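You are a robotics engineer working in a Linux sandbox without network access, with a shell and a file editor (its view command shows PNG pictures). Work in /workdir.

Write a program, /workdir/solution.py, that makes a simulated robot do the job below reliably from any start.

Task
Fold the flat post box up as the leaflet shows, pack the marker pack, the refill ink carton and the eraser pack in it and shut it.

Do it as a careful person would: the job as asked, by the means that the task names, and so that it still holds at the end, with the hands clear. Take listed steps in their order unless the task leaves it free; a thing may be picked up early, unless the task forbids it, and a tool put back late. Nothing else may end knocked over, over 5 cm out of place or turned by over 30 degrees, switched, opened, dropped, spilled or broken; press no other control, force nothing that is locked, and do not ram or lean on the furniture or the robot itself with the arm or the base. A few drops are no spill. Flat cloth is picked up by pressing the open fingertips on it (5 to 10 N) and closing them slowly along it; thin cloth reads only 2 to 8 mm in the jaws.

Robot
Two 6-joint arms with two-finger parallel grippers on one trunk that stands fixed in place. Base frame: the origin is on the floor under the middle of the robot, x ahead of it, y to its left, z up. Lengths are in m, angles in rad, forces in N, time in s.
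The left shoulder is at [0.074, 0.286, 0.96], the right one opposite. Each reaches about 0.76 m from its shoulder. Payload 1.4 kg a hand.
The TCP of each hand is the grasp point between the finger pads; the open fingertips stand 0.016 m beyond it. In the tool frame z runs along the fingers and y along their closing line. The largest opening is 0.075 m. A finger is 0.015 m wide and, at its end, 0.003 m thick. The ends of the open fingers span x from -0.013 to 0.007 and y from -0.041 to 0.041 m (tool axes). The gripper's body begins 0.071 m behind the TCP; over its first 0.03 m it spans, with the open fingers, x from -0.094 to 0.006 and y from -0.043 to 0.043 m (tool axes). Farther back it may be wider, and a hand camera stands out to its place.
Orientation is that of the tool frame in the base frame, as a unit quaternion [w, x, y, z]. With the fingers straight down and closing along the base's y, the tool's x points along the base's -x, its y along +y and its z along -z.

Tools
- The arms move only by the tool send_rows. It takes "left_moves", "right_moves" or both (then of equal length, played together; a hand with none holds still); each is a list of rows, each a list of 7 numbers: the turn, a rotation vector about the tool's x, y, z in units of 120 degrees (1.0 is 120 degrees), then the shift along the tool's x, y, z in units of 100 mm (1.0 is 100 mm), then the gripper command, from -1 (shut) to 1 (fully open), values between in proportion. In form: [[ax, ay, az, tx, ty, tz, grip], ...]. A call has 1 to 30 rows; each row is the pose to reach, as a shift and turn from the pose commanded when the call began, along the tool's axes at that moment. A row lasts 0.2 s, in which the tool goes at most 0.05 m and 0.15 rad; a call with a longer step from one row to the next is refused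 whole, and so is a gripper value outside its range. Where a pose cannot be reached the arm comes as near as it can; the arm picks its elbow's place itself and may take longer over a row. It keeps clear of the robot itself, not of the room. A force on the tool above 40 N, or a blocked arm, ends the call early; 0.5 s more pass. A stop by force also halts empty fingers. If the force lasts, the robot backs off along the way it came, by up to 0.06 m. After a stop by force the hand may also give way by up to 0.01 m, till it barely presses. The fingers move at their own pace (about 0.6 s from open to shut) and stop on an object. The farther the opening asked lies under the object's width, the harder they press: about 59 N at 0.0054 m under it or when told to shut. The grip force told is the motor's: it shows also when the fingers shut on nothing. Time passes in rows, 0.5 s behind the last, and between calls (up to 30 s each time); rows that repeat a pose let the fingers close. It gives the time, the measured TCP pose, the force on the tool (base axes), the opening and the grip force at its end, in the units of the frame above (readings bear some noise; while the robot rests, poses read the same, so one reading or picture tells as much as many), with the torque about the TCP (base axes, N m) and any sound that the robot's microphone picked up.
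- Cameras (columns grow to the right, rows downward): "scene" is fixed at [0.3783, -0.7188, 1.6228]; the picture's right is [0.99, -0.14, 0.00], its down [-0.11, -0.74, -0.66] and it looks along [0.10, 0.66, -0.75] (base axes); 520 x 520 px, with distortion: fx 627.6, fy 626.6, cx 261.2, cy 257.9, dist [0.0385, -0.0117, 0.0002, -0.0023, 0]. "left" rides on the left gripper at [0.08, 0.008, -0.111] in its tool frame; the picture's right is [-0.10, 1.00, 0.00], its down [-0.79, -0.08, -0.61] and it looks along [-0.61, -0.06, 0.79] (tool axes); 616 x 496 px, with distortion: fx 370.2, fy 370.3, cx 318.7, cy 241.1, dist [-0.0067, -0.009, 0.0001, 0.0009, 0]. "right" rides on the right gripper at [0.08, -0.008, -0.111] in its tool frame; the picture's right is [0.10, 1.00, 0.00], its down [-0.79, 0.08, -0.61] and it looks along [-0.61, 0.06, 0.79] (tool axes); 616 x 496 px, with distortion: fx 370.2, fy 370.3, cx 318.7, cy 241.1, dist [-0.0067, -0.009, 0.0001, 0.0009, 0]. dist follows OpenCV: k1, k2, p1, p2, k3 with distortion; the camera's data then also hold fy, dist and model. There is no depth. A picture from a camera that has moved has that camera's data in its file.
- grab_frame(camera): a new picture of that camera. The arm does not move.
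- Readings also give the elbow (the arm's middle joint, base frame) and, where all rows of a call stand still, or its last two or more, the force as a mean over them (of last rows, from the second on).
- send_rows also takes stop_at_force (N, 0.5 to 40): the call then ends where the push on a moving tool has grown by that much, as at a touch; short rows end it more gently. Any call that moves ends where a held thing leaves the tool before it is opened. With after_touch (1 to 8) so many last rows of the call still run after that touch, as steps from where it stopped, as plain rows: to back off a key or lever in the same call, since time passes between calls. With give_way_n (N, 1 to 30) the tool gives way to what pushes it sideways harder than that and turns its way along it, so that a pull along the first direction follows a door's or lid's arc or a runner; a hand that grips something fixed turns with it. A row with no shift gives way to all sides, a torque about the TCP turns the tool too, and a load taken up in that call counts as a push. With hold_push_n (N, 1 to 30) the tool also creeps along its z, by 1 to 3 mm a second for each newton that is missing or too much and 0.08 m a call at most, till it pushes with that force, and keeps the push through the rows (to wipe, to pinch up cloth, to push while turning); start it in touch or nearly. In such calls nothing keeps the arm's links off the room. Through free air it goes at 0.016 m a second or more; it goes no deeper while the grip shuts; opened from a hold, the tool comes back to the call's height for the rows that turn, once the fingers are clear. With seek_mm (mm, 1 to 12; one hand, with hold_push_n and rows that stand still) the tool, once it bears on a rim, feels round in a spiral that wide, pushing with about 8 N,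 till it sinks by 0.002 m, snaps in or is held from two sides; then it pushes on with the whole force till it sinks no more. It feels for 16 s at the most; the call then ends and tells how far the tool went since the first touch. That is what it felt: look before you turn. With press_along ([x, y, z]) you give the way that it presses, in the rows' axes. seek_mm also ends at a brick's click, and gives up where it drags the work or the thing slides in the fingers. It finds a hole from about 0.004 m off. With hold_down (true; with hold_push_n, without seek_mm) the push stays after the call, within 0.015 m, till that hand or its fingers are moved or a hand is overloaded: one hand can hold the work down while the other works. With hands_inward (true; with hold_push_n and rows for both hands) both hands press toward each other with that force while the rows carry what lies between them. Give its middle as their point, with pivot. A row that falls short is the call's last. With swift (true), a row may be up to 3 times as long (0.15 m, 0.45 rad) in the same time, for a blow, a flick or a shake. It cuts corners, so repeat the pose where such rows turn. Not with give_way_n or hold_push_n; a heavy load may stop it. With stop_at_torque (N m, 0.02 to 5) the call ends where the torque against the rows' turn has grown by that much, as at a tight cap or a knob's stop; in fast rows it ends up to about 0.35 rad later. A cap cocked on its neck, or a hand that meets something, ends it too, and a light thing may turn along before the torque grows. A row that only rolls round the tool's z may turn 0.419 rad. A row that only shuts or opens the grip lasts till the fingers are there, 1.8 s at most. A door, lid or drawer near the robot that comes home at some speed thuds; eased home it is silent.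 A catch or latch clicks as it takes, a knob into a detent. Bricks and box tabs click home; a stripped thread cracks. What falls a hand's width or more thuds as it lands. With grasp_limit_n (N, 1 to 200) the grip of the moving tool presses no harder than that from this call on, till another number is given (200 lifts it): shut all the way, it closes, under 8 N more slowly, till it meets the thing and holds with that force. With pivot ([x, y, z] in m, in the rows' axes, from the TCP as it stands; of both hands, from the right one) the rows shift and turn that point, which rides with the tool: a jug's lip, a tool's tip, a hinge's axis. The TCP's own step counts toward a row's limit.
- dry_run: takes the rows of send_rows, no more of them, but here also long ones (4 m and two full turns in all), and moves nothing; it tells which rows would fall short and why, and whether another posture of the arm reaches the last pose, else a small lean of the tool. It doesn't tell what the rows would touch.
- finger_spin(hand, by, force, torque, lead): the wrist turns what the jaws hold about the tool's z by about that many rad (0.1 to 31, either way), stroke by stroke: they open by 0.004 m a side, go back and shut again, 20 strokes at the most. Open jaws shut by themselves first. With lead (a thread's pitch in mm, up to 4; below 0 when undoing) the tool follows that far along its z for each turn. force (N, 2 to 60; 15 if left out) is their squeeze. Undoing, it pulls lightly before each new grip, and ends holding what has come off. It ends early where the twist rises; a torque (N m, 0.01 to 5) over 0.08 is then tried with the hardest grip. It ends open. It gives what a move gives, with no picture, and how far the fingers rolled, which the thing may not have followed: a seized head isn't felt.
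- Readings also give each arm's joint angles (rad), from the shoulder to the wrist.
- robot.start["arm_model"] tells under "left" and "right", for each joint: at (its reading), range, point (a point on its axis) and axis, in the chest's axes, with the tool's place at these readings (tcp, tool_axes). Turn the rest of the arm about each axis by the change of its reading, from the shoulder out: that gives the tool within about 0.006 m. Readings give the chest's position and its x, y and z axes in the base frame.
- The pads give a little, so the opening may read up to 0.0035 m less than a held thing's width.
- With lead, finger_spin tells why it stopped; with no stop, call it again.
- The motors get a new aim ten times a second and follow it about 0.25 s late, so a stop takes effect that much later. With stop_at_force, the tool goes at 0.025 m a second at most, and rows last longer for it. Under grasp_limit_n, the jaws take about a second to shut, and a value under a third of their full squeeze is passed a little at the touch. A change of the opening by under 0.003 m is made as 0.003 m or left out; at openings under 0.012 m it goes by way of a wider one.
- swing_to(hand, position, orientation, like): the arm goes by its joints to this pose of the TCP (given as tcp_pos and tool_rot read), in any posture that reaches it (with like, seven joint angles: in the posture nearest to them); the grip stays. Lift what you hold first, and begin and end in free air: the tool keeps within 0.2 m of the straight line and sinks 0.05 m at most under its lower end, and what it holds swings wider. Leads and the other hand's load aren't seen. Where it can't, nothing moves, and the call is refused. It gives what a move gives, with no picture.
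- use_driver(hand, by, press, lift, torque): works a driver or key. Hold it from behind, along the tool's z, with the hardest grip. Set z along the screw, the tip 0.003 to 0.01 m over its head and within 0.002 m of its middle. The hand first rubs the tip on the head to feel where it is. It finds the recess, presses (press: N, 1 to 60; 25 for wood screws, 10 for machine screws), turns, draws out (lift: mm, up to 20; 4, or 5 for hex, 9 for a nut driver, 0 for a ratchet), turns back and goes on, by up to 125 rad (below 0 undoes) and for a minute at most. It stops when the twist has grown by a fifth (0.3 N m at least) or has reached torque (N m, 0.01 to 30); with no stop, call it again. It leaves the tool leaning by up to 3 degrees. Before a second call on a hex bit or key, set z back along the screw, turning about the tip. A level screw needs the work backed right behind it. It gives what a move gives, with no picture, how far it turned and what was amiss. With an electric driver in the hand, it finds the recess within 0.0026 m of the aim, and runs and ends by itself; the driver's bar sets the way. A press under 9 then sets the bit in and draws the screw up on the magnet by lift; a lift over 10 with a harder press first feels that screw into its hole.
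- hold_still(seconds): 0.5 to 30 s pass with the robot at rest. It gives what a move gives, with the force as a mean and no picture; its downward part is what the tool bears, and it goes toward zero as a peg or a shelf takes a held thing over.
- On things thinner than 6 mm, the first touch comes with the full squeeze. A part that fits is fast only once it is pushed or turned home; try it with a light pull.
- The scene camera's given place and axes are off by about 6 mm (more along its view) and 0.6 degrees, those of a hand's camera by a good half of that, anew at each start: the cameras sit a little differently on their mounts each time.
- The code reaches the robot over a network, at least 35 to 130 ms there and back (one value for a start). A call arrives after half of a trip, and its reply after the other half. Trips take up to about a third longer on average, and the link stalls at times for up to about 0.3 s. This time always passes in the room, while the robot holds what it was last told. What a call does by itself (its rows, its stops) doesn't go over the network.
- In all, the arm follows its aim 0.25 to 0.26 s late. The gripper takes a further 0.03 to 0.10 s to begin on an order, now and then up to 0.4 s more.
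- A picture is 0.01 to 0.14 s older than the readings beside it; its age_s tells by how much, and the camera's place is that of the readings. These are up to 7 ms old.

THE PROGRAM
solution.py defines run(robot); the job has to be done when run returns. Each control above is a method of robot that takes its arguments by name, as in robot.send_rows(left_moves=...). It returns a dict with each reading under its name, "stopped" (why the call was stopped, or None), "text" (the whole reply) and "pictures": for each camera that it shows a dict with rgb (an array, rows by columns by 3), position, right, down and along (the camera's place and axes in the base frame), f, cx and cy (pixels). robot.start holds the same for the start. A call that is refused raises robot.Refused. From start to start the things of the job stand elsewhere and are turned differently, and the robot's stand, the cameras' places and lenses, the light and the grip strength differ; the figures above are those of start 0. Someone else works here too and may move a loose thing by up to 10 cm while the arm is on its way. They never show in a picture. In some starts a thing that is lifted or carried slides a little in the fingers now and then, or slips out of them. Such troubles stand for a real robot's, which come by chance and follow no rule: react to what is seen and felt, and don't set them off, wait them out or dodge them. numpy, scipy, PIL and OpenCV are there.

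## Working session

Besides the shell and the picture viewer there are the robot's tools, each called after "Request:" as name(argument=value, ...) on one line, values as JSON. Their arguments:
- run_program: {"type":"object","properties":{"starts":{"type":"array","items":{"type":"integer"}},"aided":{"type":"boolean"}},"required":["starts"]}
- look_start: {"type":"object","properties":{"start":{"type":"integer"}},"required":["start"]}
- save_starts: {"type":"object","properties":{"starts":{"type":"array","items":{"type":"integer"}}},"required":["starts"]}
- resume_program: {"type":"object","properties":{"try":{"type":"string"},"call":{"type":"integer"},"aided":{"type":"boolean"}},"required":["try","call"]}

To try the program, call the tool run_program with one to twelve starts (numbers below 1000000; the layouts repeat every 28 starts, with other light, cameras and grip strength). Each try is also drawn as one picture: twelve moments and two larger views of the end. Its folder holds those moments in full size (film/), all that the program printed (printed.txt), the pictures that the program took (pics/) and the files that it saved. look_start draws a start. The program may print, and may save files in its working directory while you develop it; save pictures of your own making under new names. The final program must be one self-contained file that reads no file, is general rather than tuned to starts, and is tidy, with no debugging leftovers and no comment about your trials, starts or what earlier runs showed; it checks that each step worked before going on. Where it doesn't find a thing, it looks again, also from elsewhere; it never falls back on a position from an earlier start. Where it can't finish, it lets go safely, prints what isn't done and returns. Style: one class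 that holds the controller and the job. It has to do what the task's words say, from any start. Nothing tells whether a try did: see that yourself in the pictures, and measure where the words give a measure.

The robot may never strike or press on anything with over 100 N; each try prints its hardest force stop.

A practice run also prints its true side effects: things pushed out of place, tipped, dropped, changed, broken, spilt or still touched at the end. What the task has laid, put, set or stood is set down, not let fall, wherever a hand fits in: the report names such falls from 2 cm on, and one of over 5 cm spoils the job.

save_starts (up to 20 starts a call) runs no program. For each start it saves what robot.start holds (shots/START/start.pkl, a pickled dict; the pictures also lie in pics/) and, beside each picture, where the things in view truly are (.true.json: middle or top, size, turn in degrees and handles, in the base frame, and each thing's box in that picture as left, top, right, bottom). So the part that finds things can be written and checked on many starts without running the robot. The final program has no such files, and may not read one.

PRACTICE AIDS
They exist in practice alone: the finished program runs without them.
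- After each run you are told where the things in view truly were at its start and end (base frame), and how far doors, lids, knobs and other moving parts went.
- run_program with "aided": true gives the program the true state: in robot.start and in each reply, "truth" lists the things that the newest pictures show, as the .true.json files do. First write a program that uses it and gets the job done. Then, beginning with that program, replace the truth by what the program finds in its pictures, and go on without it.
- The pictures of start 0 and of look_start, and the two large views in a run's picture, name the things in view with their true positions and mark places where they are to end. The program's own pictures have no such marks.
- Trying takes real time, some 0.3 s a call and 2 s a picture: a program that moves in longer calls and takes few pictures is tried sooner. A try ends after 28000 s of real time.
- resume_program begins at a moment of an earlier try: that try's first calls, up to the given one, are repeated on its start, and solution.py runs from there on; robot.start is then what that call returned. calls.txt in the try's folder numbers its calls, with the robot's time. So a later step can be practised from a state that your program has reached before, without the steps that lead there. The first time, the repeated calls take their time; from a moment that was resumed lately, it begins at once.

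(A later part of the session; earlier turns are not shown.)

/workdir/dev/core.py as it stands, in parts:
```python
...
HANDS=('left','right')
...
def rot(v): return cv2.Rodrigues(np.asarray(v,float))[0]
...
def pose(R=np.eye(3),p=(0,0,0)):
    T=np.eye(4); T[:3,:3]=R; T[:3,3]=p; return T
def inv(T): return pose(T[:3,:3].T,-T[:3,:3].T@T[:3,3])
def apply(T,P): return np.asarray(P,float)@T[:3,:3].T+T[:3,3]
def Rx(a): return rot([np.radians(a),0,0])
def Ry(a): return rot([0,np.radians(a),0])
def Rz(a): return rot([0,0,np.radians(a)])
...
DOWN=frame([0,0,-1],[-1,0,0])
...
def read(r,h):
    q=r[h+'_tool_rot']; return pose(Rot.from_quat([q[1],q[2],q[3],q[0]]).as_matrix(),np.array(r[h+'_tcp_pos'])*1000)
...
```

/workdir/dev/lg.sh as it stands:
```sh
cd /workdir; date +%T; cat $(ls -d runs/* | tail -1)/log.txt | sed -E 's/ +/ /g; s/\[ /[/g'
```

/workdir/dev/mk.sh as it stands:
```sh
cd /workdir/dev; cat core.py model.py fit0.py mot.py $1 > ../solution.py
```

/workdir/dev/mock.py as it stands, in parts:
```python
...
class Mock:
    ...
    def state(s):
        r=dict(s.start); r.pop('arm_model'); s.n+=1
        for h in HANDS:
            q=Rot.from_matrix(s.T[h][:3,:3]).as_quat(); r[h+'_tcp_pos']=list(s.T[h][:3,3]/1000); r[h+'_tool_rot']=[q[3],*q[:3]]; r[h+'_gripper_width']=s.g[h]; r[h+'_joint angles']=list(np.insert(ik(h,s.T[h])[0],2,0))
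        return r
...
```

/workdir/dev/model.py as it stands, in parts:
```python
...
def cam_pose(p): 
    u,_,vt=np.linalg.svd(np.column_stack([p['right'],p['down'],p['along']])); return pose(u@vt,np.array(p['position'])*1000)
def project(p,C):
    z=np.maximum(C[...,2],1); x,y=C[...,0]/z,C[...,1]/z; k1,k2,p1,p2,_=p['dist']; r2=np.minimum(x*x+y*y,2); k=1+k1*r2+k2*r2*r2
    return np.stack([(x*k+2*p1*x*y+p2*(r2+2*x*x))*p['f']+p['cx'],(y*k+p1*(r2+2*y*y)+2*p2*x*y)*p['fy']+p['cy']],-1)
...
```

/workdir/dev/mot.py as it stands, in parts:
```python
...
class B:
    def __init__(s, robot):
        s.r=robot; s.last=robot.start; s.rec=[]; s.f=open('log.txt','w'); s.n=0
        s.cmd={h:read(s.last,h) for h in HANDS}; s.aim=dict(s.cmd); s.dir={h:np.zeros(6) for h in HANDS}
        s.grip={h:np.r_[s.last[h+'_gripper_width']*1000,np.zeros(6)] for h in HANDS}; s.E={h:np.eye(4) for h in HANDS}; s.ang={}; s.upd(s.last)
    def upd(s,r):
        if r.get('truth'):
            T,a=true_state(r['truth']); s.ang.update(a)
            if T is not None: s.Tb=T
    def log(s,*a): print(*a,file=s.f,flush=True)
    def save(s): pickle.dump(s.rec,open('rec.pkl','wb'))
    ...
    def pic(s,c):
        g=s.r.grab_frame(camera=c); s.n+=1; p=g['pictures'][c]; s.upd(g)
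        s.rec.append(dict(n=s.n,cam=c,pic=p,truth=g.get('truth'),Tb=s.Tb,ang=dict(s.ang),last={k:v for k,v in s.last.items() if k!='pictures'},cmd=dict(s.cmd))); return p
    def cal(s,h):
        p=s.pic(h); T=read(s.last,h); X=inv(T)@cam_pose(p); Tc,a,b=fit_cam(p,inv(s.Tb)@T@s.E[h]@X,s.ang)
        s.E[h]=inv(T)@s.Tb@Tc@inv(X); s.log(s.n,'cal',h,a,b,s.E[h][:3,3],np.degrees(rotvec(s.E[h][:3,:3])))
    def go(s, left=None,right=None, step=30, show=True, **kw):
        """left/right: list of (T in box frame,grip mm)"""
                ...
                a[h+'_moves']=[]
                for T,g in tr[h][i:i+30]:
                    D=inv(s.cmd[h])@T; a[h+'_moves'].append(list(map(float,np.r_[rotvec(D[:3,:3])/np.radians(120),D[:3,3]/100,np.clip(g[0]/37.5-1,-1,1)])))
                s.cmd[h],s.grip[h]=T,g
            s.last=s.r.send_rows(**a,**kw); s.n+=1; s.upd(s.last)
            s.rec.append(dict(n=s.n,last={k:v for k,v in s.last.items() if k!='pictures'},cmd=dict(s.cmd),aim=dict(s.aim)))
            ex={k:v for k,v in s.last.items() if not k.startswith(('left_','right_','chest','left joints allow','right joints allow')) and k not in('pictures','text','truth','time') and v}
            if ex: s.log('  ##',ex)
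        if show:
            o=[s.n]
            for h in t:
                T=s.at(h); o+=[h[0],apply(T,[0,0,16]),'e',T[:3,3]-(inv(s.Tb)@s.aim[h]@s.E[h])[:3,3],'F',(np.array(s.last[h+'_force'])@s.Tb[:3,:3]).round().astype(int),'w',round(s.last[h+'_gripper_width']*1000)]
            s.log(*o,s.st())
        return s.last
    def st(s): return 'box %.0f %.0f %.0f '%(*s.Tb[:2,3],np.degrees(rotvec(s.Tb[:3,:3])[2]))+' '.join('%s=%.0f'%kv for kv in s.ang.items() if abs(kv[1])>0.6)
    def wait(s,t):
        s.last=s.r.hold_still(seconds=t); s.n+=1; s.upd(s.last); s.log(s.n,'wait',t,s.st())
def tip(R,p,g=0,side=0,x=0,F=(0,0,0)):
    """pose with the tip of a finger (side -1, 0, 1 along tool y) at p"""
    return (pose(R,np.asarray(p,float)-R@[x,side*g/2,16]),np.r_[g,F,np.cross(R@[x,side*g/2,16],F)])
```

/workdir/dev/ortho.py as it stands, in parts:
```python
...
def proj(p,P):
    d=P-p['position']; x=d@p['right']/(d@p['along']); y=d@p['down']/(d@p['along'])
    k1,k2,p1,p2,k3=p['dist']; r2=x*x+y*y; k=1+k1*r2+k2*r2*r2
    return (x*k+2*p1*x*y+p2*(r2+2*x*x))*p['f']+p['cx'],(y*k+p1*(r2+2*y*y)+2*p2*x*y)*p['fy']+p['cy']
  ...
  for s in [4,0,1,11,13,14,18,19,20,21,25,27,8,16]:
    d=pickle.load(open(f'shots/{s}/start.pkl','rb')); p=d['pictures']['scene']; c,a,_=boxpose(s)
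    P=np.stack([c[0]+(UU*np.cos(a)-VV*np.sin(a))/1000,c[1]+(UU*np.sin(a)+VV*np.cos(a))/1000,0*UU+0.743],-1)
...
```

```bash
cd /workdir; python3 - <<'EOF'
s=open('dev/mot.py').read()
s=s.replace("s.ang={}; s.upd(s.last)","""s.ang={}; s.states={}
        if s.last['time']>0.5:
            import glob
            for f in sorted(glob.glob('/workdir/runs/*/state.pkl'))[::-1]:
                S=pickle.load(open(f,'rb')); k=[k for k in S if abs(S[k]['time']-s.last['time'])<5 and max(np.abs(read(s.last,h)-S[k]['read'][h]).max() for h in HANDS)<1.5]
                if k: k=min(k,key=lambda k:abs(S[k]['time']-s.last['time'])); s.__dict__.update(S[k]['vars']); s.log('resumed',f,k); break
            else: s.log('NO STATE')
        s.upd(s.last)
    def mark(s):
        import copy
        s.states[s.n]=dict(time=s.last['time'],read={h:read(s.last,h) for h in HANDS},vars=copy.deepcopy({k:getattr(s,k) for k in ('cmd','aim','dir','grip','E','ang','Tb','n')})); pickle.dump(s.states,open('state.pkl','wb'))""")
s=s.replace("        if show:\n            o=[s.n]","        s.mark()\n        if show:\n            o=[s.n]")
s=s.replace("s.log(s.n,'wait',t,s.st())","s.log(s.n,'wait',t,s.st()); s.mark()")
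open('dev/mot.py','w').write(s)
EOF
cat > dev/e2.py <<'EOF'
def run(robot):
    b=B(robot)
    RR=Rx(20)@DOWN   # right hand leans to the right
    b.go(left=tip(Rx(-20)@DOWN,[0,170,60],0),right=[tip(RR,[0,-100,130]),tip(RR,[0,-50,30])],show=0)
    b.cal('left'); b.cal('right')
    b.go(right=[tip(RR,[0,-50,2]),tip(RR,[0,-50,2],F=(0,0,-26))],step=5)
    RL=Rx(-10)@DOWN; g=0; N=23
    def arc(a,r=36,off=3):
        a=np.radians(a); return [0,91.5+r*np.cos(a)+off*np.sin(a),1.4+r*np.sin(a)-off*np.cos(a)]
    b.go(left=tip(RL,[0,152,12]),show=0)
    b.go(left=[tip(RL,[0,150,0],F=(0,0,-2)),tip(RL,[0,140,0],F=(0,0,-2))],step=5,show=0)
    b.go(left=tip(RL,[0,140,0],F=(0,-N,-5)),right=tip(RR,[0,-50,2],F=(0,N/2,-26)),step=5)
    b.go(left=[tip(RL,arc(25,49,0),F=Rx(25)@[0,-N,3]),tip(RL,arc(55,49,0),F=Rx(55)@[0,-12,3])],step=4)
    b.go(left=[tip(RL,arc(55,55,0)),tip(RL,arc(50,65,0)),tip(RL,arc(5,62,0))],right=tip(RR,[0,-50,2],F=(0,0,-22)),step=8)
    if b.ang['sideL']<6: return b.save()
    RL=Rx(-40)@DOWN
    for a,dwell in ((70,0),(90,0),(90,20),(120,0),(150,0),(180,0),(180,0),(180,25)):
        a0=b.ang['sideL']
        b.go(left=[tip(RL,arc(max(a0-10,4),65,0))],step=15,show=0)
        b.go(left=[tip(RL,arc(x,40,4),F=Rx(x)@[0,0,2*(x>a0)]) for x in np.linspace(max(a0-3,7),a,8)],step=8)
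        if dwell: b.wait(dwell)
        b.go(left=[tip(RL,arc(x,r)) for x,r in zip(np.linspace(a,max(a-90,10),7),[40,40,40,40,42,44,65])],step=8,show=0)
        b.log(b.st()); b.wait(10)
    b.pic('left'); b.pic('right'); b.wait(30); b.wait(30)
    b.save()
EOF
sh dev/mk.sh e2.py; python3 dev/mock.py
```

```text
mock ok 9
```

Request:
run_program(starts=[0], aided=true)

```text
start 0: the program ran to its end; ended at 22 s after 9 calls; force stops 0; side effects: post box is still touched; picture: runs/012_start0/film.png
truly, at the start (base frame, m): flat post box middle [0.441, 0.028, 0.741], turned -80.0 degrees; marker pack middle [0.481, -0.239, 0.758], turned 106.0 degrees; flat post box inside top [0.442, 0.029, 0.743], turned -80.0 degrees; refill ink carton middle [0.568, -0.238, 0.76], turned 99.0 degrees; eraser pack middle [0.639, -0.19, 0.757], turned 111.0 degrees; flat post box inner wall middle [0.303, 0.005, 0.741], turned to -0.0 degrees (shut 90.0, open 0.0); flat post box wall top middle [0.329, 0.009, 0.741], turned to -0.0 degrees (shut 90.0, open 0.0); flat post box front wall middle [0.356, 0.014, 0.741], turned to -0.0 degrees (shut 90.0, open 0.0); flat post box left front ear middle [0.335, 0.128, 0.741], turned to -0.0 degrees (shut 90.0, open 0.0); flat post box right front ear middle [0.374, -0.1, 0.741], turned to -0.0 degrees (shut 90.0, open 0.0); flat post box left side middle [0.421, 0.142, 0.741], turned to 0.0 degrees (shut 90.0, open 0.0); flat post box right side middle [0.46, -0.086, 0.741], turned to 0.0 degrees (shut 90.0, open 0.0); flat post box back wall middle [0.525, 0.043, 0.741], turned to -0.0 degrees (shut 90.0, open 0.0); flat post box left back ear middle [0.505, 0.156, 0.741], turned to 0.0 degrees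 (shut 90.0, open 0.0); flat post box right back ear middle [0.544, -0.071, 0.741], turned to 0.0 degrees (shut 90.0, open 0.0); flat post box lid middle [0.605, 0.056, 0.741], turned to -0.0 degrees (shut 90.0, open 0.0)
truly, at the end (base frame, m): flat post box middle [0.44, 0.029, 0.741], turned -80.0 degrees; marker pack middle [0.481, -0.239, 0.758], turned 106.0 degrees; flat post box inside top [0.442, 0.029, 0.743], turned -80.0 degrees; refill ink carton middle [0.568, -0.238, 0.76], turned 99.0 degrees; eraser pack middle [0.639, -0.19, 0.757], turned 111.0 degrees; flat post box left side middle [0.42, 0.143, 0.742], turned to 0.1 degrees (shut 90.0, open 0.0); flat post box right side middle [0.46, -0.085, 0.741], turned to 0.0 degrees (shut 90.0, open 0.0); flat post box left back ear middle [0.504, 0.157, 0.742], turned to 0.0 degrees (shut 90.0, open 0.0); flat post box back wall middle [0.525, 0.043, 0.741], turned to 0.0 degrees (shut 90.0, open 0.0); flat post box left front ear middle [0.334, 0.127, 0.742], turned to 0.0 degrees (shut 90.0, open 0.0); flat post box right back ear middle [0.544, -0.07, 0.742], turned to 0.0 degrees (shut 90.0, open 0.0); flat post box front wall middle [0.356, 0.014, 0.742], turned to 0.0 degrees (shut 90.0, open 0.0); flat post box right front ear middle [0.374, -0.1, 0.742], turned to 0.0 degrees (shut 90.0, open 0.0); flat post box wall top middle [0.329, 0.009, 0.742], turned to -0.0 degrees (shut 90.0, open 0.0); flat post box inner wall middle [0.302, 0.004, 0.742], turned to -0.0 degrees (shut 90.0, open 0.0); flat post box lid middle [0.604, 0.057, 0.742], turned to -0.0 degrees (shut 90.0, open 0.0)
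truly, parts that move: flat post box inner wall turns from 90 (shut) to 0 (open) degrees: -0 at the start, -0 to -0 on the way, -0 at the end; flat post box wall top turns from 90 (shut) to 0 (open) degrees: -0 at the start, -0 to -0 on the way, -0 at the end; flat post box front wall turns from 90 (shut) to 0 (open) degrees: -0 at the start, -0 to -0 on the way, 0 at the end; flat post box left front ear turns from 90 (shut) to 0 (open) degrees: -0 at the start, -0 to -0 on the way, 0 at the end; flat post box right front ear turns from 90 (shut) to 0 (open) degrees: -0 at the start, -0 to -0 on the way, 0 at the end; flat post box left side turns from 90 (shut) to 0 (open) degrees: 0 at the start, 0 to 0.1 on the way, 0.1 at the end; flat post box right side turns from 90 (shut) to 0 (open) degrees: 0 at the start, 0 to 0 on the way, 0 at the end; flat post box back wall turns from 90 (shut) to 0 (open) degrees: -0 at the start, -0 to -0 on the way, 0 at the end
```

```bash
sh /workdir/dev/lg.sh
```

```text
08:57:16
2 cal left 169 301 [5.1 0.6 -0.9] [0.6 -2.7 3.2]
3 cal right 198 321 [4.2 -3.3 -4.7] [-0.2 -0.8 2.6]
4 r [-3. -53.1 0.8] e [-2.7 -3. -1.2] F [-2 -2 27] w 0 box 441 29 10 
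7 l [-1.2 136.6 2.4] e [-1.2 -3.8 2.5] F [6 18 0] w 0 r [-2.4 -48.6 3. ] e [-2.1 1.2 0.9] F [-4 -13 26] w 0 box 441 29 10 
8 l [-12.4 88.9 35.9] e [-12.8 -29.7 -5.9] F [3 -3 -4] w 0 box 440 29 10 
9 l [0.1 152.7 7.5] e [-0. -0.2 0.7] F [0 0 2] w 0 r [-1. -52.5 2.3] e [-0.9 -2.1 0.2] F [-1 -3 23] w 0 box 440 29 10 
```

```bash
cd /workdir; cat > dev/e2.py <<'EOF'
def run(robot):
    b=B(robot)
    r=[r for r in pickle.load(open('/workdir/runs/011_start0/rec.pkl','rb')) if r['n']==23][0]
    b.cmd,b.aim=r['cmd'],r['aim']; b.E['left']=pose(rot(np.radians([0.6,-2.7,3.2])),[5,.6,-1.1])
    def arc(a,r=36,off=3):
        a=np.radians(a); return [0,91.5+r*np.cos(a)+off*np.sin(a),1.4+r*np.sin(a)-off*np.cos(a)]
    RL=Rx(-35)@DOWN
    b.go(left=[tip(RL,[0,165,60],75,1),tip(RL,[0,165,80])],step=10)
    b.wait(10); b.wait(30)
    for a,dwell in ((150,0),(180,0),(180,0),(180,25)):
        a0=b.ang['sideL']
        b.go(left=[tip(RL,arc(max(a0-15,4),65,0))],step=15,show=0)
        b.go(left=[tip(RL,arc(x,40,4),F=Rx(x)@[0,0,3*(x>a0)]) for x in np.linspace(max(a0-10,7),a,8)],step=8)
        if dwell: b.wait(dwell)
        b.go(left=[tip(RL,arc(x,r)) for x,r in zip(np.linspace(a,50,7),[40,40,40,40,42,44,65])],step=8,show=0)
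        b.log(b.st()); b.wait(10); b.wait(30)
    b.pic('left'); b.pic('right'); b.wait(30); b.wait(30); b.wait(30)
    # bend back a little
    b.go(left=[tip(RL,arc(90,70)),tip(Rx(10)@DOWN,arc(140,70))],step=10,show=0)
    for a in (70,50,30):
        b.go(left=[tip(Rx(10)@DOWN,arc(x,42,-5)) for x in np.linspace(140,a,6)],step=8)
        b.go(left=[tip(Rx(10)@DOWN,arc(x,44,-5)) for x in np.linspace(a,140,6)],step=8)
    b.save()
EOF
sh dev/mk.sh e2.py; python3 dev/mock.py 2>&1 | tail -3
```

```text
call 36 left short [0.0, 0.0, 0.0, 0.0, 0.0, 0.0]
call 36 left short [0.0, 0.0, 0.0, 0.0, 0.0, 0.0]
mock ok 36
```

Request:
resume_program(try="011_start0", call=23, aided=true)

```text
start 0: the program ran to its end; ended at 426 s after 36 calls; force stops 0; side effects: post box is still touched; picture: runs/013_start0/film.png
truly, at the start (base frame, m): flat post box middle [0.441, 0.028, 0.741], turned -80.0 degrees; marker pack middle [0.481, -0.239, 0.758], turned 106.0 degrees; flat post box inside top [0.442, 0.029, 0.743], turned -80.0 degrees; refill ink carton middle [0.568, -0.238, 0.76], turned 99.0 degrees; eraser pack middle [0.639, -0.19, 0.757], turned 111.0 degrees; flat post box inner wall middle [0.303, 0.005, 0.741], turned to -0.0 degrees (shut 90.0, open 0.0); flat post box wall top middle [0.329, 0.009, 0.741], turned to -0.0 degrees (shut 90.0, open 0.0); flat post box front wall middle [0.356, 0.014, 0.741], turned to -0.0 degrees (shut 90.0, open 0.0); flat post box left front ear middle [0.335, 0.128, 0.741], turned to -0.0 degrees (shut 90.0, open 0.0); flat post box right front ear middle [0.374, -0.1, 0.741], turned to -0.0 degrees (shut 90.0, open 0.0); flat post box left side middle [0.421, 0.142, 0.741], turned to 0.0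 degrees (shut 90.0, open 0.0); flat post box right side middle [0.46, -0.086, 0.741], turned to 0.0 degrees (shut 90.0, open 0.0); flat post box back wall middle [0.525, 0.043, 0.741], turned to -0.0 degrees (shut 90.0, open 0.0); flat post box left back ear middle [0.505, 0.156, 0.741], turned to 0.0 degrees (shut 90.0, open 0.0); flat post box right back ear middle [0.544, -0.071, 0.741], turned to 0.0 degrees (shut 90.0, open 0.0); flat post box lid middle [0.605, 0.056, 0.741], turned to -0.0 degrees (shut 90.0, open 0.0)
truly, at the end (base frame, m): flat post box middle [0.437, 0.031, 0.741], turned -79.0 degrees; marker pack middle [0.481, -0.239, 0.758], turned 106.0 degrees; flat post box inside top [0.439, 0.031, 0.743], turned -79.0 degrees; refill ink carton middle [0.568, -0.238, 0.76], turned 99.0 degrees; eraser pack middle [0.639, -0.19, 0.757], turned 111.0 degrees; flat post box left side middle [0.42, 0.124, 0.765], turned to 82.9 degrees (shut 90.0, open 0.0); flat post box right side middle [0.458, -0.083, 0.742], turned to 0.0 degrees (shut 90.0, open 0.0); flat post box back wall middle [0.521, 0.047, 0.741], turned to 0.0 degrees (shut 90.0, open 0.0); flat post box right back ear middle [0.542, -0.067, 0.742], turned to 0.0 degrees (shut 90.0, open 0.0); flat post box left back ear middle [0.494, 0.156, 0.763], turned to -41.2 degrees (shut 90.0, open 0.0); flat post box front wall middle [0.353, 0.015, 0.742], turned to -0.0 degrees (shut 90.0, open 0.0); flat post box left front ear middle [0.337, 0.128, 0.763], turned to -41.0 degrees (shut 90.0, open 0.0); flat post box right front ear middle [0.372, -0.099, 0.742], turned to -0.0 degrees (shut 90.0, open 0.0); flat post box wall top middle [0.326, 0.01, 0.742], turned to -0.0 degrees (shut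 90.0, open 0.0); flat post box inner wall middle [0.299, 0.005, 0.742], turned to -0.0 degrees (shut 90.0, open 0.0); flat post box lid middle [0.601, 0.061, 0.742], turned to -0.0 degrees (shut 90.0, open 0.0)
truly, parts that move: flat post box inner wall turns from 90 (shut) to 0 (open) degrees: -0 at the start, -0 to -0 on the way, -0 at the end; flat post box wall top turns from 90 (shut) to 0 (open) degrees: -0 at the start, -0 to -0 on the way, -0 at the end; flat post box front wall turns from 90 (shut) to 0 (open) degrees: -0 at the start, -0 to -0 on the way, -0 at the end; flat post box left front ear turns from 90 (shut) to 0 (open) degrees: -0 at the start, -73 to -0 on the way, -41 at the end; flat post box right front ear turns from 90 (shut) to 0 (open) degrees: -0 at the start, -0 to -0 on the way, -0 at the end; flat post box left side turns from 90 (shut) to 0 (open) degrees: 0 at the start, 0 to 159 on the way, 82.9 at the end; flat post box right side turns from 90 (shut) to 0 (open) degrees: 0 at the start, 0 to 0 on the way, 0 at the end; flat post box back wall turns from 90 (shut) to 0 (open) degrees: -0 at the start, -0 to -0 on the way, 0 at the end
```

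```bash
sh /workdir/dev/lg.sh
```

```text
09:09:31
NO STATE
1 l [-1.9 164.6 80.6] e [-1.9 -0.4 0.6] F [3 -1 -2] w 0 box 439 29 10 sideL=71
2 wait 10 box 439 29 10 sideL=71
3 wait 30 box 439 29 10 sideL=71
5 l [-1.2 61.2 30.4] e [-1.1 2.4 5.5] F [-9 6 7] w 0 box 439 29 10 fearL=-6 sideL=138 bearL=-6
box 439 29 10 fearL=-1 sideL=76 bearL=-1
7 wait 10 box 439 29 10 fearL=-1 sideL=76 bearL=-1
8 wait 30 box 439 29 10 fearL=-1 sideL=76 bearL=-1
10 l [-1.9 58.4 24.9] e [-1.5 7. 19.4] F [-5 7 14] w 0 box 439 29 10 fearL=-24 sideL=146 bearL=-24
box 439 29 10 fearL=-12 sideL=82 bearL=-12
12 wait 10 box 438 29 10 fearL=-12 sideL=82 bearL=-12
13 wait 30 box 438 30 11 fearL=-12 sideL=82 bearL=-12
15 l [-1. 56. 23.7] e [-0.7 4.7 18.2] F [-6 9 14] w 0 box 438 30 11 fearL=-32 sideL=148 bearL=-32
box 438 30 11 fearL=-15 sideL=85 bearL=-15
17 wait 10 box 438 30 10 fearL=-15 sideL=85 bearL=-15
18 wait 30 box 438 30 11 fearL=-15 sideL=85 bearL=-15
20 l [-0.5 55.6 23. ] e [-0.3 4.2 17.5] F [-6 8 14] w 0 box 438 30 11 fearL=-37 sideL=150 bearL=-37
21 wait 25 box 438 30 10 fearL=-73 sideL=159 bearL=-72
box 438 30 10 fearL=-42 sideL=95 bearL=-41
23 wait 10 box 438 30 10 fearL=-42 sideL=95 bearL=-41
24 wait 30 box 438 30 10 fearL=-41 sideL=95 bearL=-41
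27 wait 30 box 438 30 10 fearL=-41 sideL=95 bearL=-41
28 wait 30 box 437 30 11 fearL=-41 sideL=95 bearL=-41
29 wait 30 box 437 31 11 fearL=-41 sideL=95 bearL=-41
31 l [0. 98.1 42.2] e [0. -3. -0.4] F [5 -5 -1] w 0 box 437 31 11 fearL=-41 sideL=83 bearL=-41
32 l [0.5 53.9 28.7] e [0.4 -0.8 2.8] F [-3 4 1] w 0 box 437 31 11 fearL=-41 sideL=83 bearL=-41
33 l [1.6 98.9 39.9] e [1.4 -15. 3.2] F [4 -8 0] w 0 box 437 31 11 fearL=-41 sideL=83 bearL=-41
34 l [-1.5 50.9 28.5] e [-1.4 -3.5 2.7] F [-9 9 2] w 0 box 437 31 11 fearL=-41 sideL=83 bearL=-41
35 l [5.9 98.8 33.3] e [5.3 -25.3 6.7] F [6 -10 0] w 0 box 437 31 11 fearL=-41 sideL=83 bearL=-41
36 l [-2. 51.2 28.6] e [-1.6 -2.9 2.8] F [-10 9 2] w 0 box 437 31 11 fearL=-41 sideL=83 bearL=-41
```

```bash
cd /workdir; rm v/a.png; python3 - <<'EOF'
import sys; sys.path.insert(0,'dev')
from ortho import *
xs=np.arange(0.9,0.0,-0.004); ys=np.arange(0.62,-0.48,-0.004); Y,X=np.meshgrid(ys,xs); ims=[]
for s in range(28):
    d=pickle.load(open(f'shots/{s}/start.pkl','rb')); P=np.stack([X,Y,0*X+0.742],-1); out=np.zeros(X.shape+(3,),'u1')
    for c in ['scene','right','left']:
        p=d['pictures'][c]; x,y=proj(p,P); im=cv2.remap(p['rgb'],x.astype('f4'),y.astype('f4'),cv2.INTER_AREA)
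        m=(im.sum(-1)>0)&(((y<190)&((P-p['position'])@p['along']>0.1)) if c!='scene' else True); out[m]=im[m]
    for x in (0.2,0.4,0.6):
        for y in (-.2,0,.2,.4): cv2.circle(out,(int((.62-y)/.004),int((.9-x)/.004)),2 if y==0 else 1,(255,0,0),-1)
    cv2.putText(out,str(s),(3,15),0,.5,(255,255,0),2); ims.append(out)
cv2.imwrite('v/a.png',np.vstack([np.hstack(ims[i:i+7]) for i in range(0,28,7)])[...,::-1])
EOF
```

```text
(no output)
```

View /workdir/v/a.png

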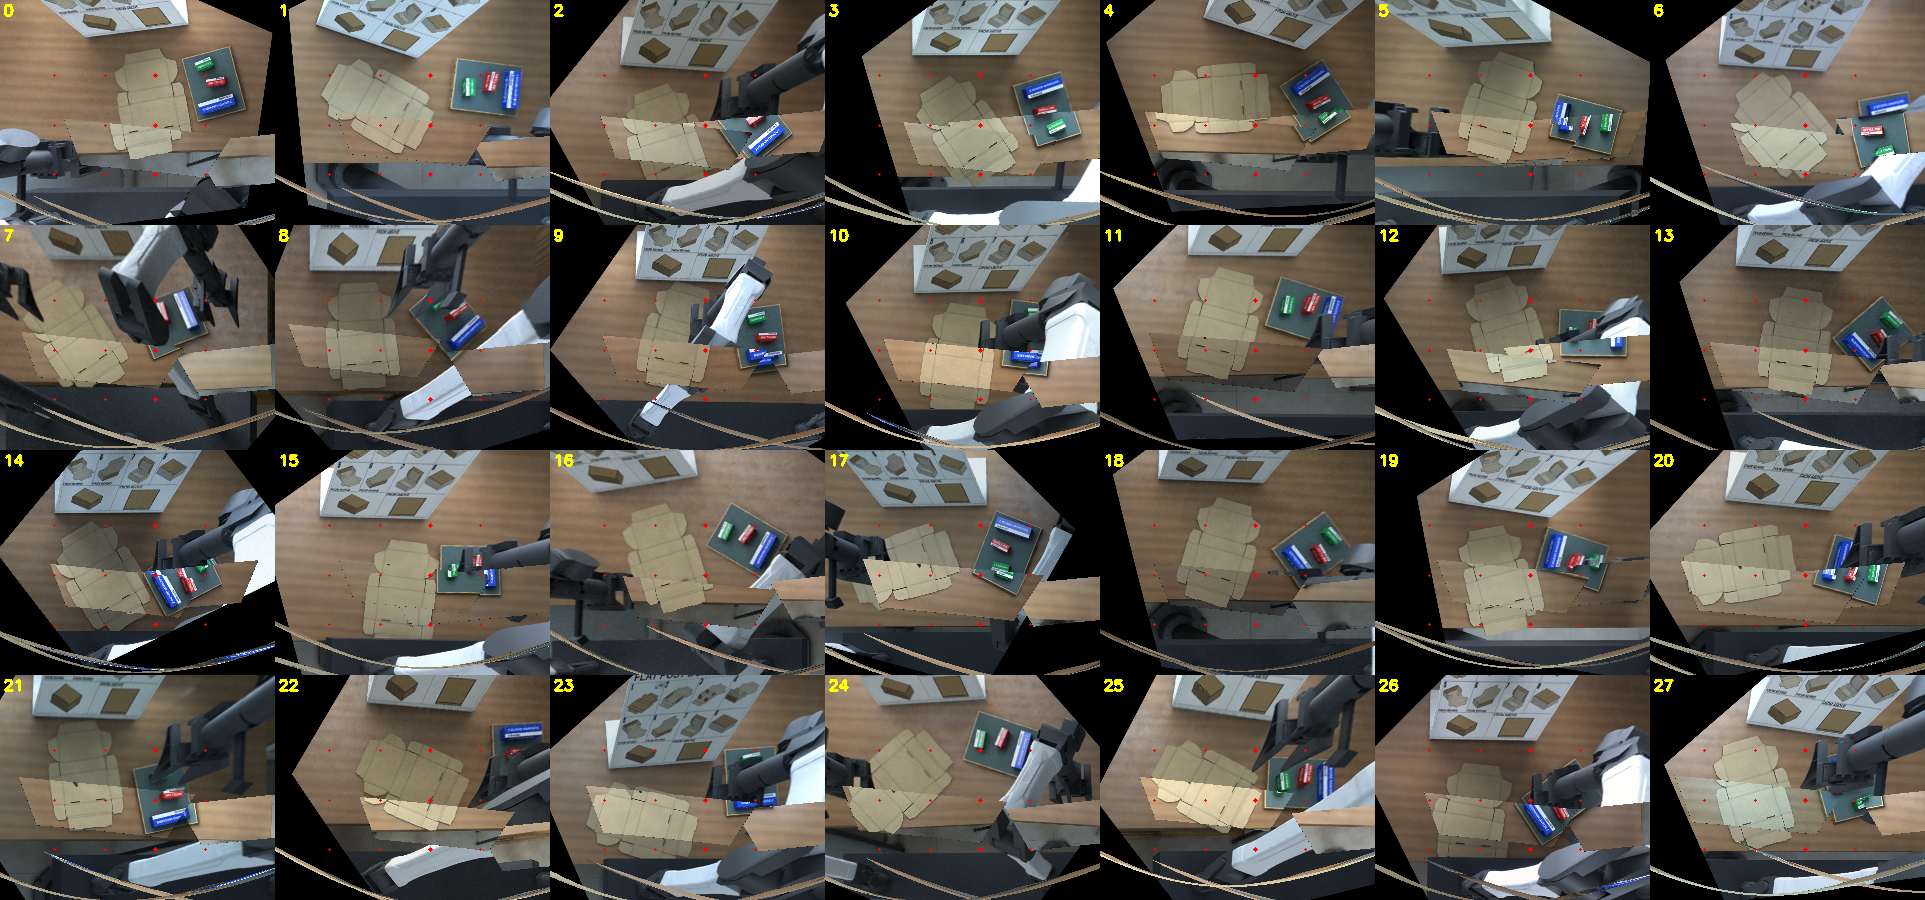

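```bash
cd /workdir
rm v/a.png; cd dev; python3 - <<'EOF'
exec(open('core.py').read()+open('model.py').read())
# side view of the gripper, rectified into the tool's x-z plane
out=[]
for s,h in [(5,'left'),(17,'left')]:
    d=pickle.load(open(f'../shots/{s}/start.pkl','rb')); p=d['pictures']['scene']; T=read(d,h)
    Z,X=np.meshgrid(np.arange(-330,40,.5),np.arange(130,-160,-.5),indexing='ij')
    x=project(p,apply(inv(cam_pose(p))@T,np.stack([X,0*X-38,Z],-1))).astype('f4'); im=cv2.remap(p['rgb'],x[...,0],x[...,1],cv2.INTER_CUBIC); im=(255*(im/255)**.55).astype('u1')
    for a in range(-150,130,50):
        for z in range(-300,40,50): cv2.circle(im,(int((130-a)*2),int((z+330)*2)),3 if a==z==0 else 1,(255,0,0),-1)
    out.append(im)
rec=[r for r in pickle.load(open('../runs/004_start0/rec.pkl','rb')) if 'cam' in r]; o2=[]
for r in (rec[0],rec[8]):
    p=r['pic']; T=read(r['last'],r['cam']); Z,Y=np.meshgrid(np.arange(-72,20.5,.25),np.arange(-75,75,.25),indexing='ij')
    x=project(p,apply(inv(cam_pose(p))@T,np.stack([0*Y+6.5,Y,Z],-1))).astype('f4'); im=cv2.remap(p['rgb'],x[...,0],x[...,1],cv2.INTER_CUBIC)
    for a in range(-70,75,10):
        for z in range(-70,21,10): cv2.circle(im,(int((a+75)*4),int((z+72)*4)),3 if a==z==0 else 1,(255,0,0),-1)
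    o2.append(im)
cv2.imwrite('../v/a.png',np.hstack([out[0],np.vstack(o2)])[...,::-1])
EOF
```

```text
(no output)
```

View /workdir/v/a.png

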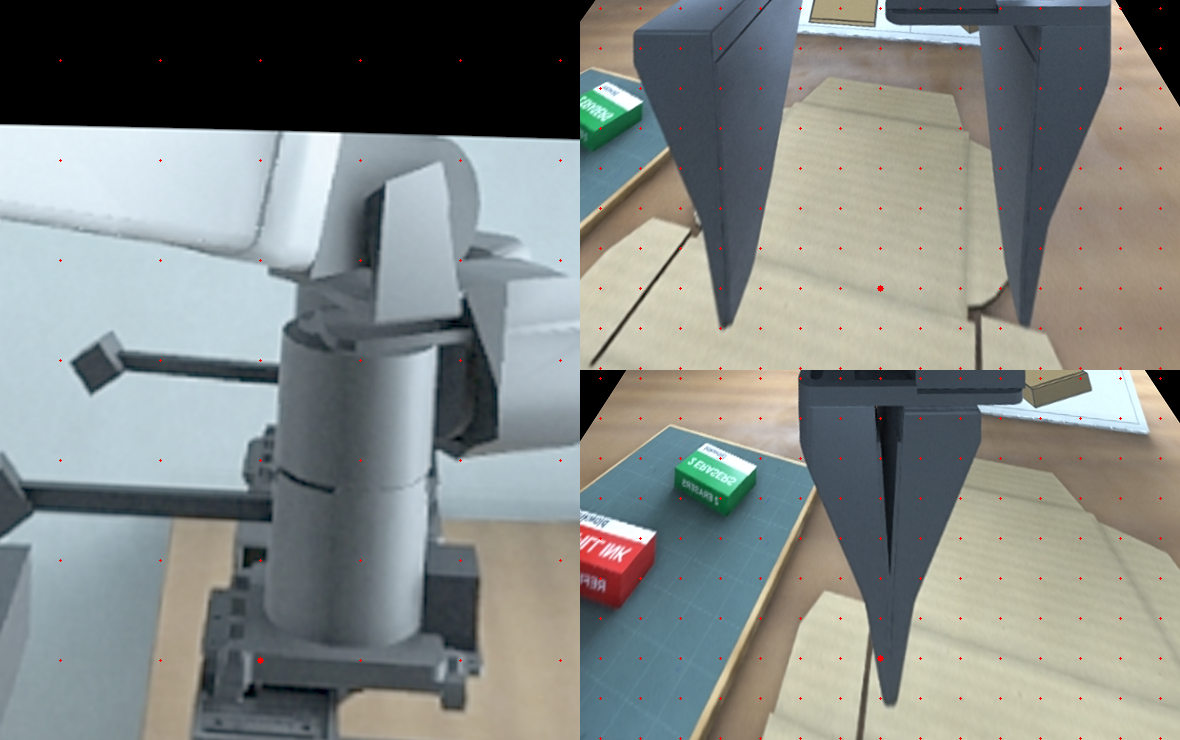

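```bash
cd /workdir; rm v/a.png; cd dev; python3 - <<'EOF'
exec(open('core.py').read()+open('model.py').read())
d=pickle.load(open(f'../shots/5/start.pkl','rb')); p=d['pictures']['scene']; T=read(d,'right')
Z,X=np.meshgrid(np.arange(-300,40,.5),np.arange(130,-160,-.5),indexing='ij')
x=project(p,apply(inv(cam_pose(p))@T,np.stack([X,np.where(Z>-68,-40,0),Z],-1))).astype('f4'); im=cv2.remap(p['rgb'],x[...,0],x[...,1],cv2.INTER_CUBIC); im=(255*(im/255)**.55).astype('u1')
for a in range(-150,130,50):
    for z in range(-300,40,50): cv2.circle(im,(int((130-a)*2),int((z+300)*2)),3 if a==z==0 else 1,(255,0,0),-1)
b=cv2.imread('../runs/003_start0/pics/010_left.png')[270:383,335:440,::-1]; b=cv2.resize(b,(630,680),interpolation=cv2.INTER_CUBIC); b=(255*(b/255)**.55).astype('u1')
cv2.imwrite('../v/a.png',np.hstack([im,b])[...,::-1])
EOF
```

```text
(no output)
```

View /workdir/v/a.png

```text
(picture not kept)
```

```bash
cd /workdir
cat > dev/e2.py <<'EOF'
def run(robot):
    b=B(robot)
    RR=Rz(40)@Ry(-20)@DOWN
    b.go(left=tip(Rx(-20)@DOWN,[0,170,60],0),right=[tip(RR,[0,-100,130]),tip(RR,[0,-30,30])],show=0)
    b.cal('left'); b.cal('right')
    b.go(right=[tip(RR,[0,-30,4]),tip(RR,[0,-30,4],F=(0,0,-22))],step=5)
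    RL=Rx(-12)@DOWN; g=40; N=11
    def arc(a,r=36,off=3):
        a=np.radians(a); return [0,91.5+r*np.cos(a)+off*np.sin(a),1.4+r*np.sin(a)-off*np.cos(a)]
    for a,dw in ((3,0),(10,0),(10,4)):
        b.go(left=tip(RL,[0,152,12],g,1),show=0)
        b.go(left=[tip(RL,[0,150,0],g,1,F=(0,0,-2)),tip(RL,[0,138,0],g,1,F=(0,0,-2)),tip(RL,[0,138,0],g,1,F=(0,-N,-3)),tip(RL,arc(a,47,0),g,1,F=Rx(a)@[0,-N,1])],step=5)
        if dw: b.wait(dw)
        b.go(left=[tip(RL,arc(2,47,0),g,1,F=(0,-N/2,-1)),tip(RL,arc(2,47,0),g,1),tip(RL,arc(2,56,0),g,1)],step=3)
        if b.ang['sideL']>3: break
    # ear law on the front ear's end
    RE=Rz(-90)@Rx(-12)@DOWN
    RE=Ry(-12)@Rz(-90)@DOWN
    def ear(a,r): a=np.radians(a); return [-58.3-r*np.cos(a),112,1.4+r*np.sin(a)]
    RS=Rx(-50)@DOWN
    b.go(left=[tip(RS,[0,155,10],g,1),tip(RS,[0,150,-1],g,1,F=(0,0,-2)),tip(RS,[0,125,-1],g,1,F=(0,-2,-2))],step=5)
    b.pic('left')
    b.go(left=[tip(RS,[0,155,2],g,1),tip(RS,[0,155,40],g,1)],step=8)
    b.go(left=tip(RE,[-130,112,25],g,-1)); b.cal('left')
    for a in (12,22,35,50):
        a0=b.ang['fearL']
        b.go(left=[tip(RE,ear(a0,70),g,-1,F=(0,0,-2*(a0<2))),tip(RE,ear(a0,60),g,-1,F=(0,0,-2*(a0<2))),tip(RE,ear(a0,60),g,-1,F=(7,0,-2)),tip(RE,ear(a,60),g,-1,F=Ry(a)@[7,0,1])],step=4)
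        b.go(left=[tip(RE,ear(a*.5,60),g,-1,F=Ry(a/2)@[3,0,0]),tip(RE,ear(a*.5,60),g,-1),tip(RE,ear(a*.5,72),g,-1)],step=4)
        if b.ang['fearL']>10: break
    b.go(left=[tip(RE,ear(40,72),g,-1),tip(RE,ear(45,50),g,-1),tip(RE,ear(2,50),g,-1,F=(0,0,-4))],step=6)
    b.go(left=[tip(RE,ear(45,50),g,-1)],step=6)
    b.save()
EOF
sh dev/mk.sh e2.py; python3 dev/mock.py 2>&1 | tail -3
```

```text
mock ok 29
```

Request:
run_program(starts=[0], aided=true)

```text
start 0: the program ran to its end; ended at 56 s after 29 calls; force stops 0; side effects: post box is still touched; picture: runs/014_start0/film.png
truly, at the start (base frame, m): flat post box middle [0.441, 0.028, 0.741], turned -80.0 degrees; marker pack middle [0.481, -0.239, 0.758], turned 106.0 degrees; flat post box inside top [0.442, 0.029, 0.743], turned -80.0 degrees; refill ink carton middle [0.568, -0.238, 0.76], turned 99.0 degrees; eraser pack middle [0.639, -0.19, 0.757], turned 111.0 degrees; flat post box inner wall middle [0.303, 0.005, 0.741], turned to -0.0 degrees (shut 90.0, open 0.0); flat post box wall top middle [0.329, 0.009, 0.741], turned to -0.0 degrees (shut 90.0, open 0.0); flat post box front wall middle [0.356, 0.014, 0.741], turned to -0.0 degrees (shut 90.0, open 0.0); flat post box left front ear middle [0.335, 0.128, 0.741], turned to -0.0 degrees (shut 90.0, open 0.0); flat post box right front ear middle [0.374, -0.1, 0.741], turned to -0.0 degrees (shut 90.0, open 0.0); flat post box left side middle [0.421, 0.142, 0.741], turned to 0.0 degrees (shut 90.0, open 0.0); flat post box right side middle [0.46, -0.086, 0.741], turned to 0.0 degrees (shut 90.0, open 0.0); flat post box back wall middle [0.525, 0.043, 0.741], turned to -0.0 degrees (shut 90.0, open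 0.0); flat post box left back ear middle [0.505, 0.156, 0.741], turned to 0.0 degrees (shut 90.0, open 0.0); flat post box right back ear middle [0.544, -0.071, 0.741], turned to 0.0 degrees (shut 90.0, open 0.0); flat post box lid middle [0.605, 0.056, 0.741], turned to -0.0 degrees (shut 90.0, open 0.0)
truly, at the end (base frame, m): flat post box middle [0.441, 0.028, 0.741], turned -80.0 degrees; marker pack middle [0.481, -0.239, 0.758], turned 106.0 degrees; flat post box inside top [0.443, 0.029, 0.743], turned -80.0 degrees; refill ink carton middle [0.568, -0.238, 0.76], turned 99.0 degrees; eraser pack middle [0.639, -0.19, 0.757], turned 111.0 degrees; flat post box right side middle [0.461, -0.086, 0.741], turned to 0.0 degrees (shut 90.0, open 0.0); flat post box front wall middle [0.357, 0.014, 0.742], turned to 0.0 degrees (shut 90.0, open 0.0); flat post box back wall middle [0.526, 0.043, 0.741], turned to 0.0 degrees (shut 90.0, open 0.0); flat post box left side middle [0.422, 0.142, 0.742], turned to 1.0 degrees (shut 90.0, open 0.0); flat post box left front ear middle [0.335, 0.127, 0.742], turned to 0.0 degrees (shut 90.0, open 0.0); flat post box wall top middle [0.33, 0.009, 0.742], turned to 0.0 degrees (shut 90.0, open 0.0); flat post box right back ear middle [0.545, -0.071, 0.742], turned to 0.0 degrees (shut 90.0, open 0.0); flat post box right front ear middle [0.375, -0.1, 0.742], turned to 0.0 degrees (shut 90.0, open 0.0); flat post box inner wall middle [0.303, 0.005, 0.742], turned to -0.0 degrees (shut 90.0, open 0.0); flat post box left back ear middle [0.506, 0.157, 0.742], turned to 0.0 degrees (shut 90.0, open 0.0); flat post box lid middle [0.605, 0.057, 0.742], turned to -0.0 degrees (shut 90.0, open 0.0)
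truly, parts that move: flat post box inner wall turns from 90 (shut) to 0 (open) degrees: -0 at the start, -0 to -0 on the way, -0 at the end; flat post box wall top turns from 90 (shut) to 0 (open) degrees: -0 at the start, -0 to -0 on the way, 0 at the end; flat post box front wall turns from 90 (shut) to 0 (open) degrees: -0 at the start, -0 to -0 on the way, 0 at the end; flat post box left front ear turns from 90 (shut) to 0 (open) degrees: -0 at the start, -0 to -0 on the way, 0 at the end; flat post box right front ear turns from 90 (shut) to 0 (open) degrees: -0 at the start, -0 to -0 on the way, 0 at the end; flat post box left side turns from 90 (shut) to 0 (open) degrees: 0 at the start, 0 to 11.8 on the way, 1 at the end; flat post box right side turns from 90 (shut) to 0 (open) degrees: 0 at the start, 0 to 0 on the way, 0 at the end; flat post box back wall turns from 90 (shut) to 0 (open) degrees: -0 at the start, -0 to -0 on the way, 0 at the end
```

```bash
sh /workdir/dev/lg.sh
```

```text
09:21:49
2 cal left 161 301 [5. 0.5 -1. ] [0.6 -2.7 3.2]
3 cal right 170 314 [7. -0.4 -4.6] [0.1 -0.8 2.7]
4 r [-4.3 -32.6 2.5] e [-4.1 -2.4 -1.4] F [-1 -1 27] w 0 box 441 28 10 
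6 l [-0.7 117.2 10.9] e [-0.6 -2. 3. ] F [3 8 -4] w 41 box 441 28 10 sideL=5
7 l [1.7 131.1 5.9] e [1.6 2.9 -1.6] F [3 -2 -2] w 40 box 441 28 10 sideL=1
9 l [-2.9 117. 13.6] e [-2.8 -1.6 -0. ] F [5 7 -4] w 41 box 441 28 10 sideL=9
10 l [0.9 129. 6. ] e [0.9 0.9 -1.5] F [4 -3 -2] w 40 box 441 28 10 sideL=1
12 l [-1.1 116.8 14.9] e [-1.1 -1.8 1.2] F [11 5 -6] w 41 box 441 28 10 sideL=11
13 wait 4 box 441 28 10 sideL=12
14 l [2.9 129.7 6.3] e [2.7 1.6 -1.2] F [5 -2 -2] w 40 box 441 28 10 sideL=1
15 l [2.5 123.5 17. ] e [2.7 11.1 2.9] F [0 8 7] w 40 box 441 28 10 sideL=1
17 l [1.7 142.5 55.6] e [1.6 0.5 0.3] F [1 0 -4] w 40 box 441 28 10 sideL=1
 ## {'left hand out of reach, approached as far as the arm can': 'row 19 (row 19: the arm would meet the other arm; short by 0.003 m and 0.035 rad)'}
18 l [-98.3 115.1 32.6] e [13.6 4.3 3.6] F [3 -4 -1] w 40 box 441 28 10 sideL=1
19 cal left 107 326 [-0.7 -1.4 5.1] [2.8 -7.3 2.8]
 ## {'left hand out of reach, approached as far as the arm can': 'row 1 (row 1: the arm would meet the other arm; short by 0.007 m and 0.017 rad)'}
20 l [-98.6 107.5 26.6] e [0.7 -1.9 8.7] F [3 -3 -1] w 40 box 441 28 10 sideL=1
 ## {'left hand out of reach, approached as far as the arm can': 'row 1 (row 1: the arm would meet the other arm; short by 0.02 m and 0.035 rad)'}
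21 l [-98.6 107.5 26.6] e [13.6 -1.9 13.6] F [3 -2 -2] w 40 box 441 28 10 sideL=1
 ## {'left hand out of reach, approached as far as the arm can': 'row 1 (row 1: the arm would meet the other arm; short by 0.015 m and 0.035 rad)'}
22 l [-98.7 107.5 26.6] e [-2.5 -1.8 -1.3] F [2 -2 -1] w 40 box 441 28 10 sideL=1
 ## {'left hand out of reach, approached as far as the arm can': 'row 1 (row 1: the arm would meet the other arm; short by 0.02 m and 0.035 rad)'}
23 l [-98.7 107.5 26.6] e [12.6 -1.8 7.4] F [3 -2 -1] w 40 box 441 28 10 sideL=1
 ## {'left hand out of reach, approached as far as the arm can': 'row 1 (row 1: the arm would meet the other arm; short by 0.014 m and 0.017 rad)'}
24 l [-98.7 107.5 26.7] e [-8.9 -1.8 -13.2] F [3 -3 -2] w 40 box 441 28 10 sideL=1
 ## {'left hand out of reach, approached as far as the arm can': 'row 1 (row 1: the arm would meet the other arm; short by 0.016 m and 0.017 rad)'}
25 l [-98.8 107.5 26.7] e [10.5 -1.8 -0.4] F [3 -3 -2] w 40 box 441 28 10 sideL=1
 ## {'left hand out of reach, approached as far as the arm can': 'row 1 (row 1: the arm would meet the other arm; short by 0.013 m and 0.017 rad)'}
26 l [-98.8 107.5 26.7] e [-19.6 -1.8 -24.7] F [2 -2 -2] w 40 box 441 28 10 sideL=1
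 ## {'left hand out of reach, approached as far as the arm can': 'row 1 (row 1: the arm would meet the other arm; short by 0.012 m and 0.017 rad)'}
27 l [-98.8 107.5 26.7] e [7.1 -1.8 -9.2] F [2 -2 -1] w 40 box 441 28 10 sideL=1
 ## {'left hand out of reach, approached as far as the arm can': 'row 9 (row 9: the arm would meet the other arm; short by 0.012 m and 0.017 rad)'}
28 l [-66.7 109.5 25.9] e [23.6 0.2 18.6] F [-3 3 1] w 40 box 441 28 10 sideL=1
29 l [-33.5 114.6 65.8] e [41.7 5.6 24.8] F [0 -1 -2] w 40 box 441 28 10 sideL=1
```

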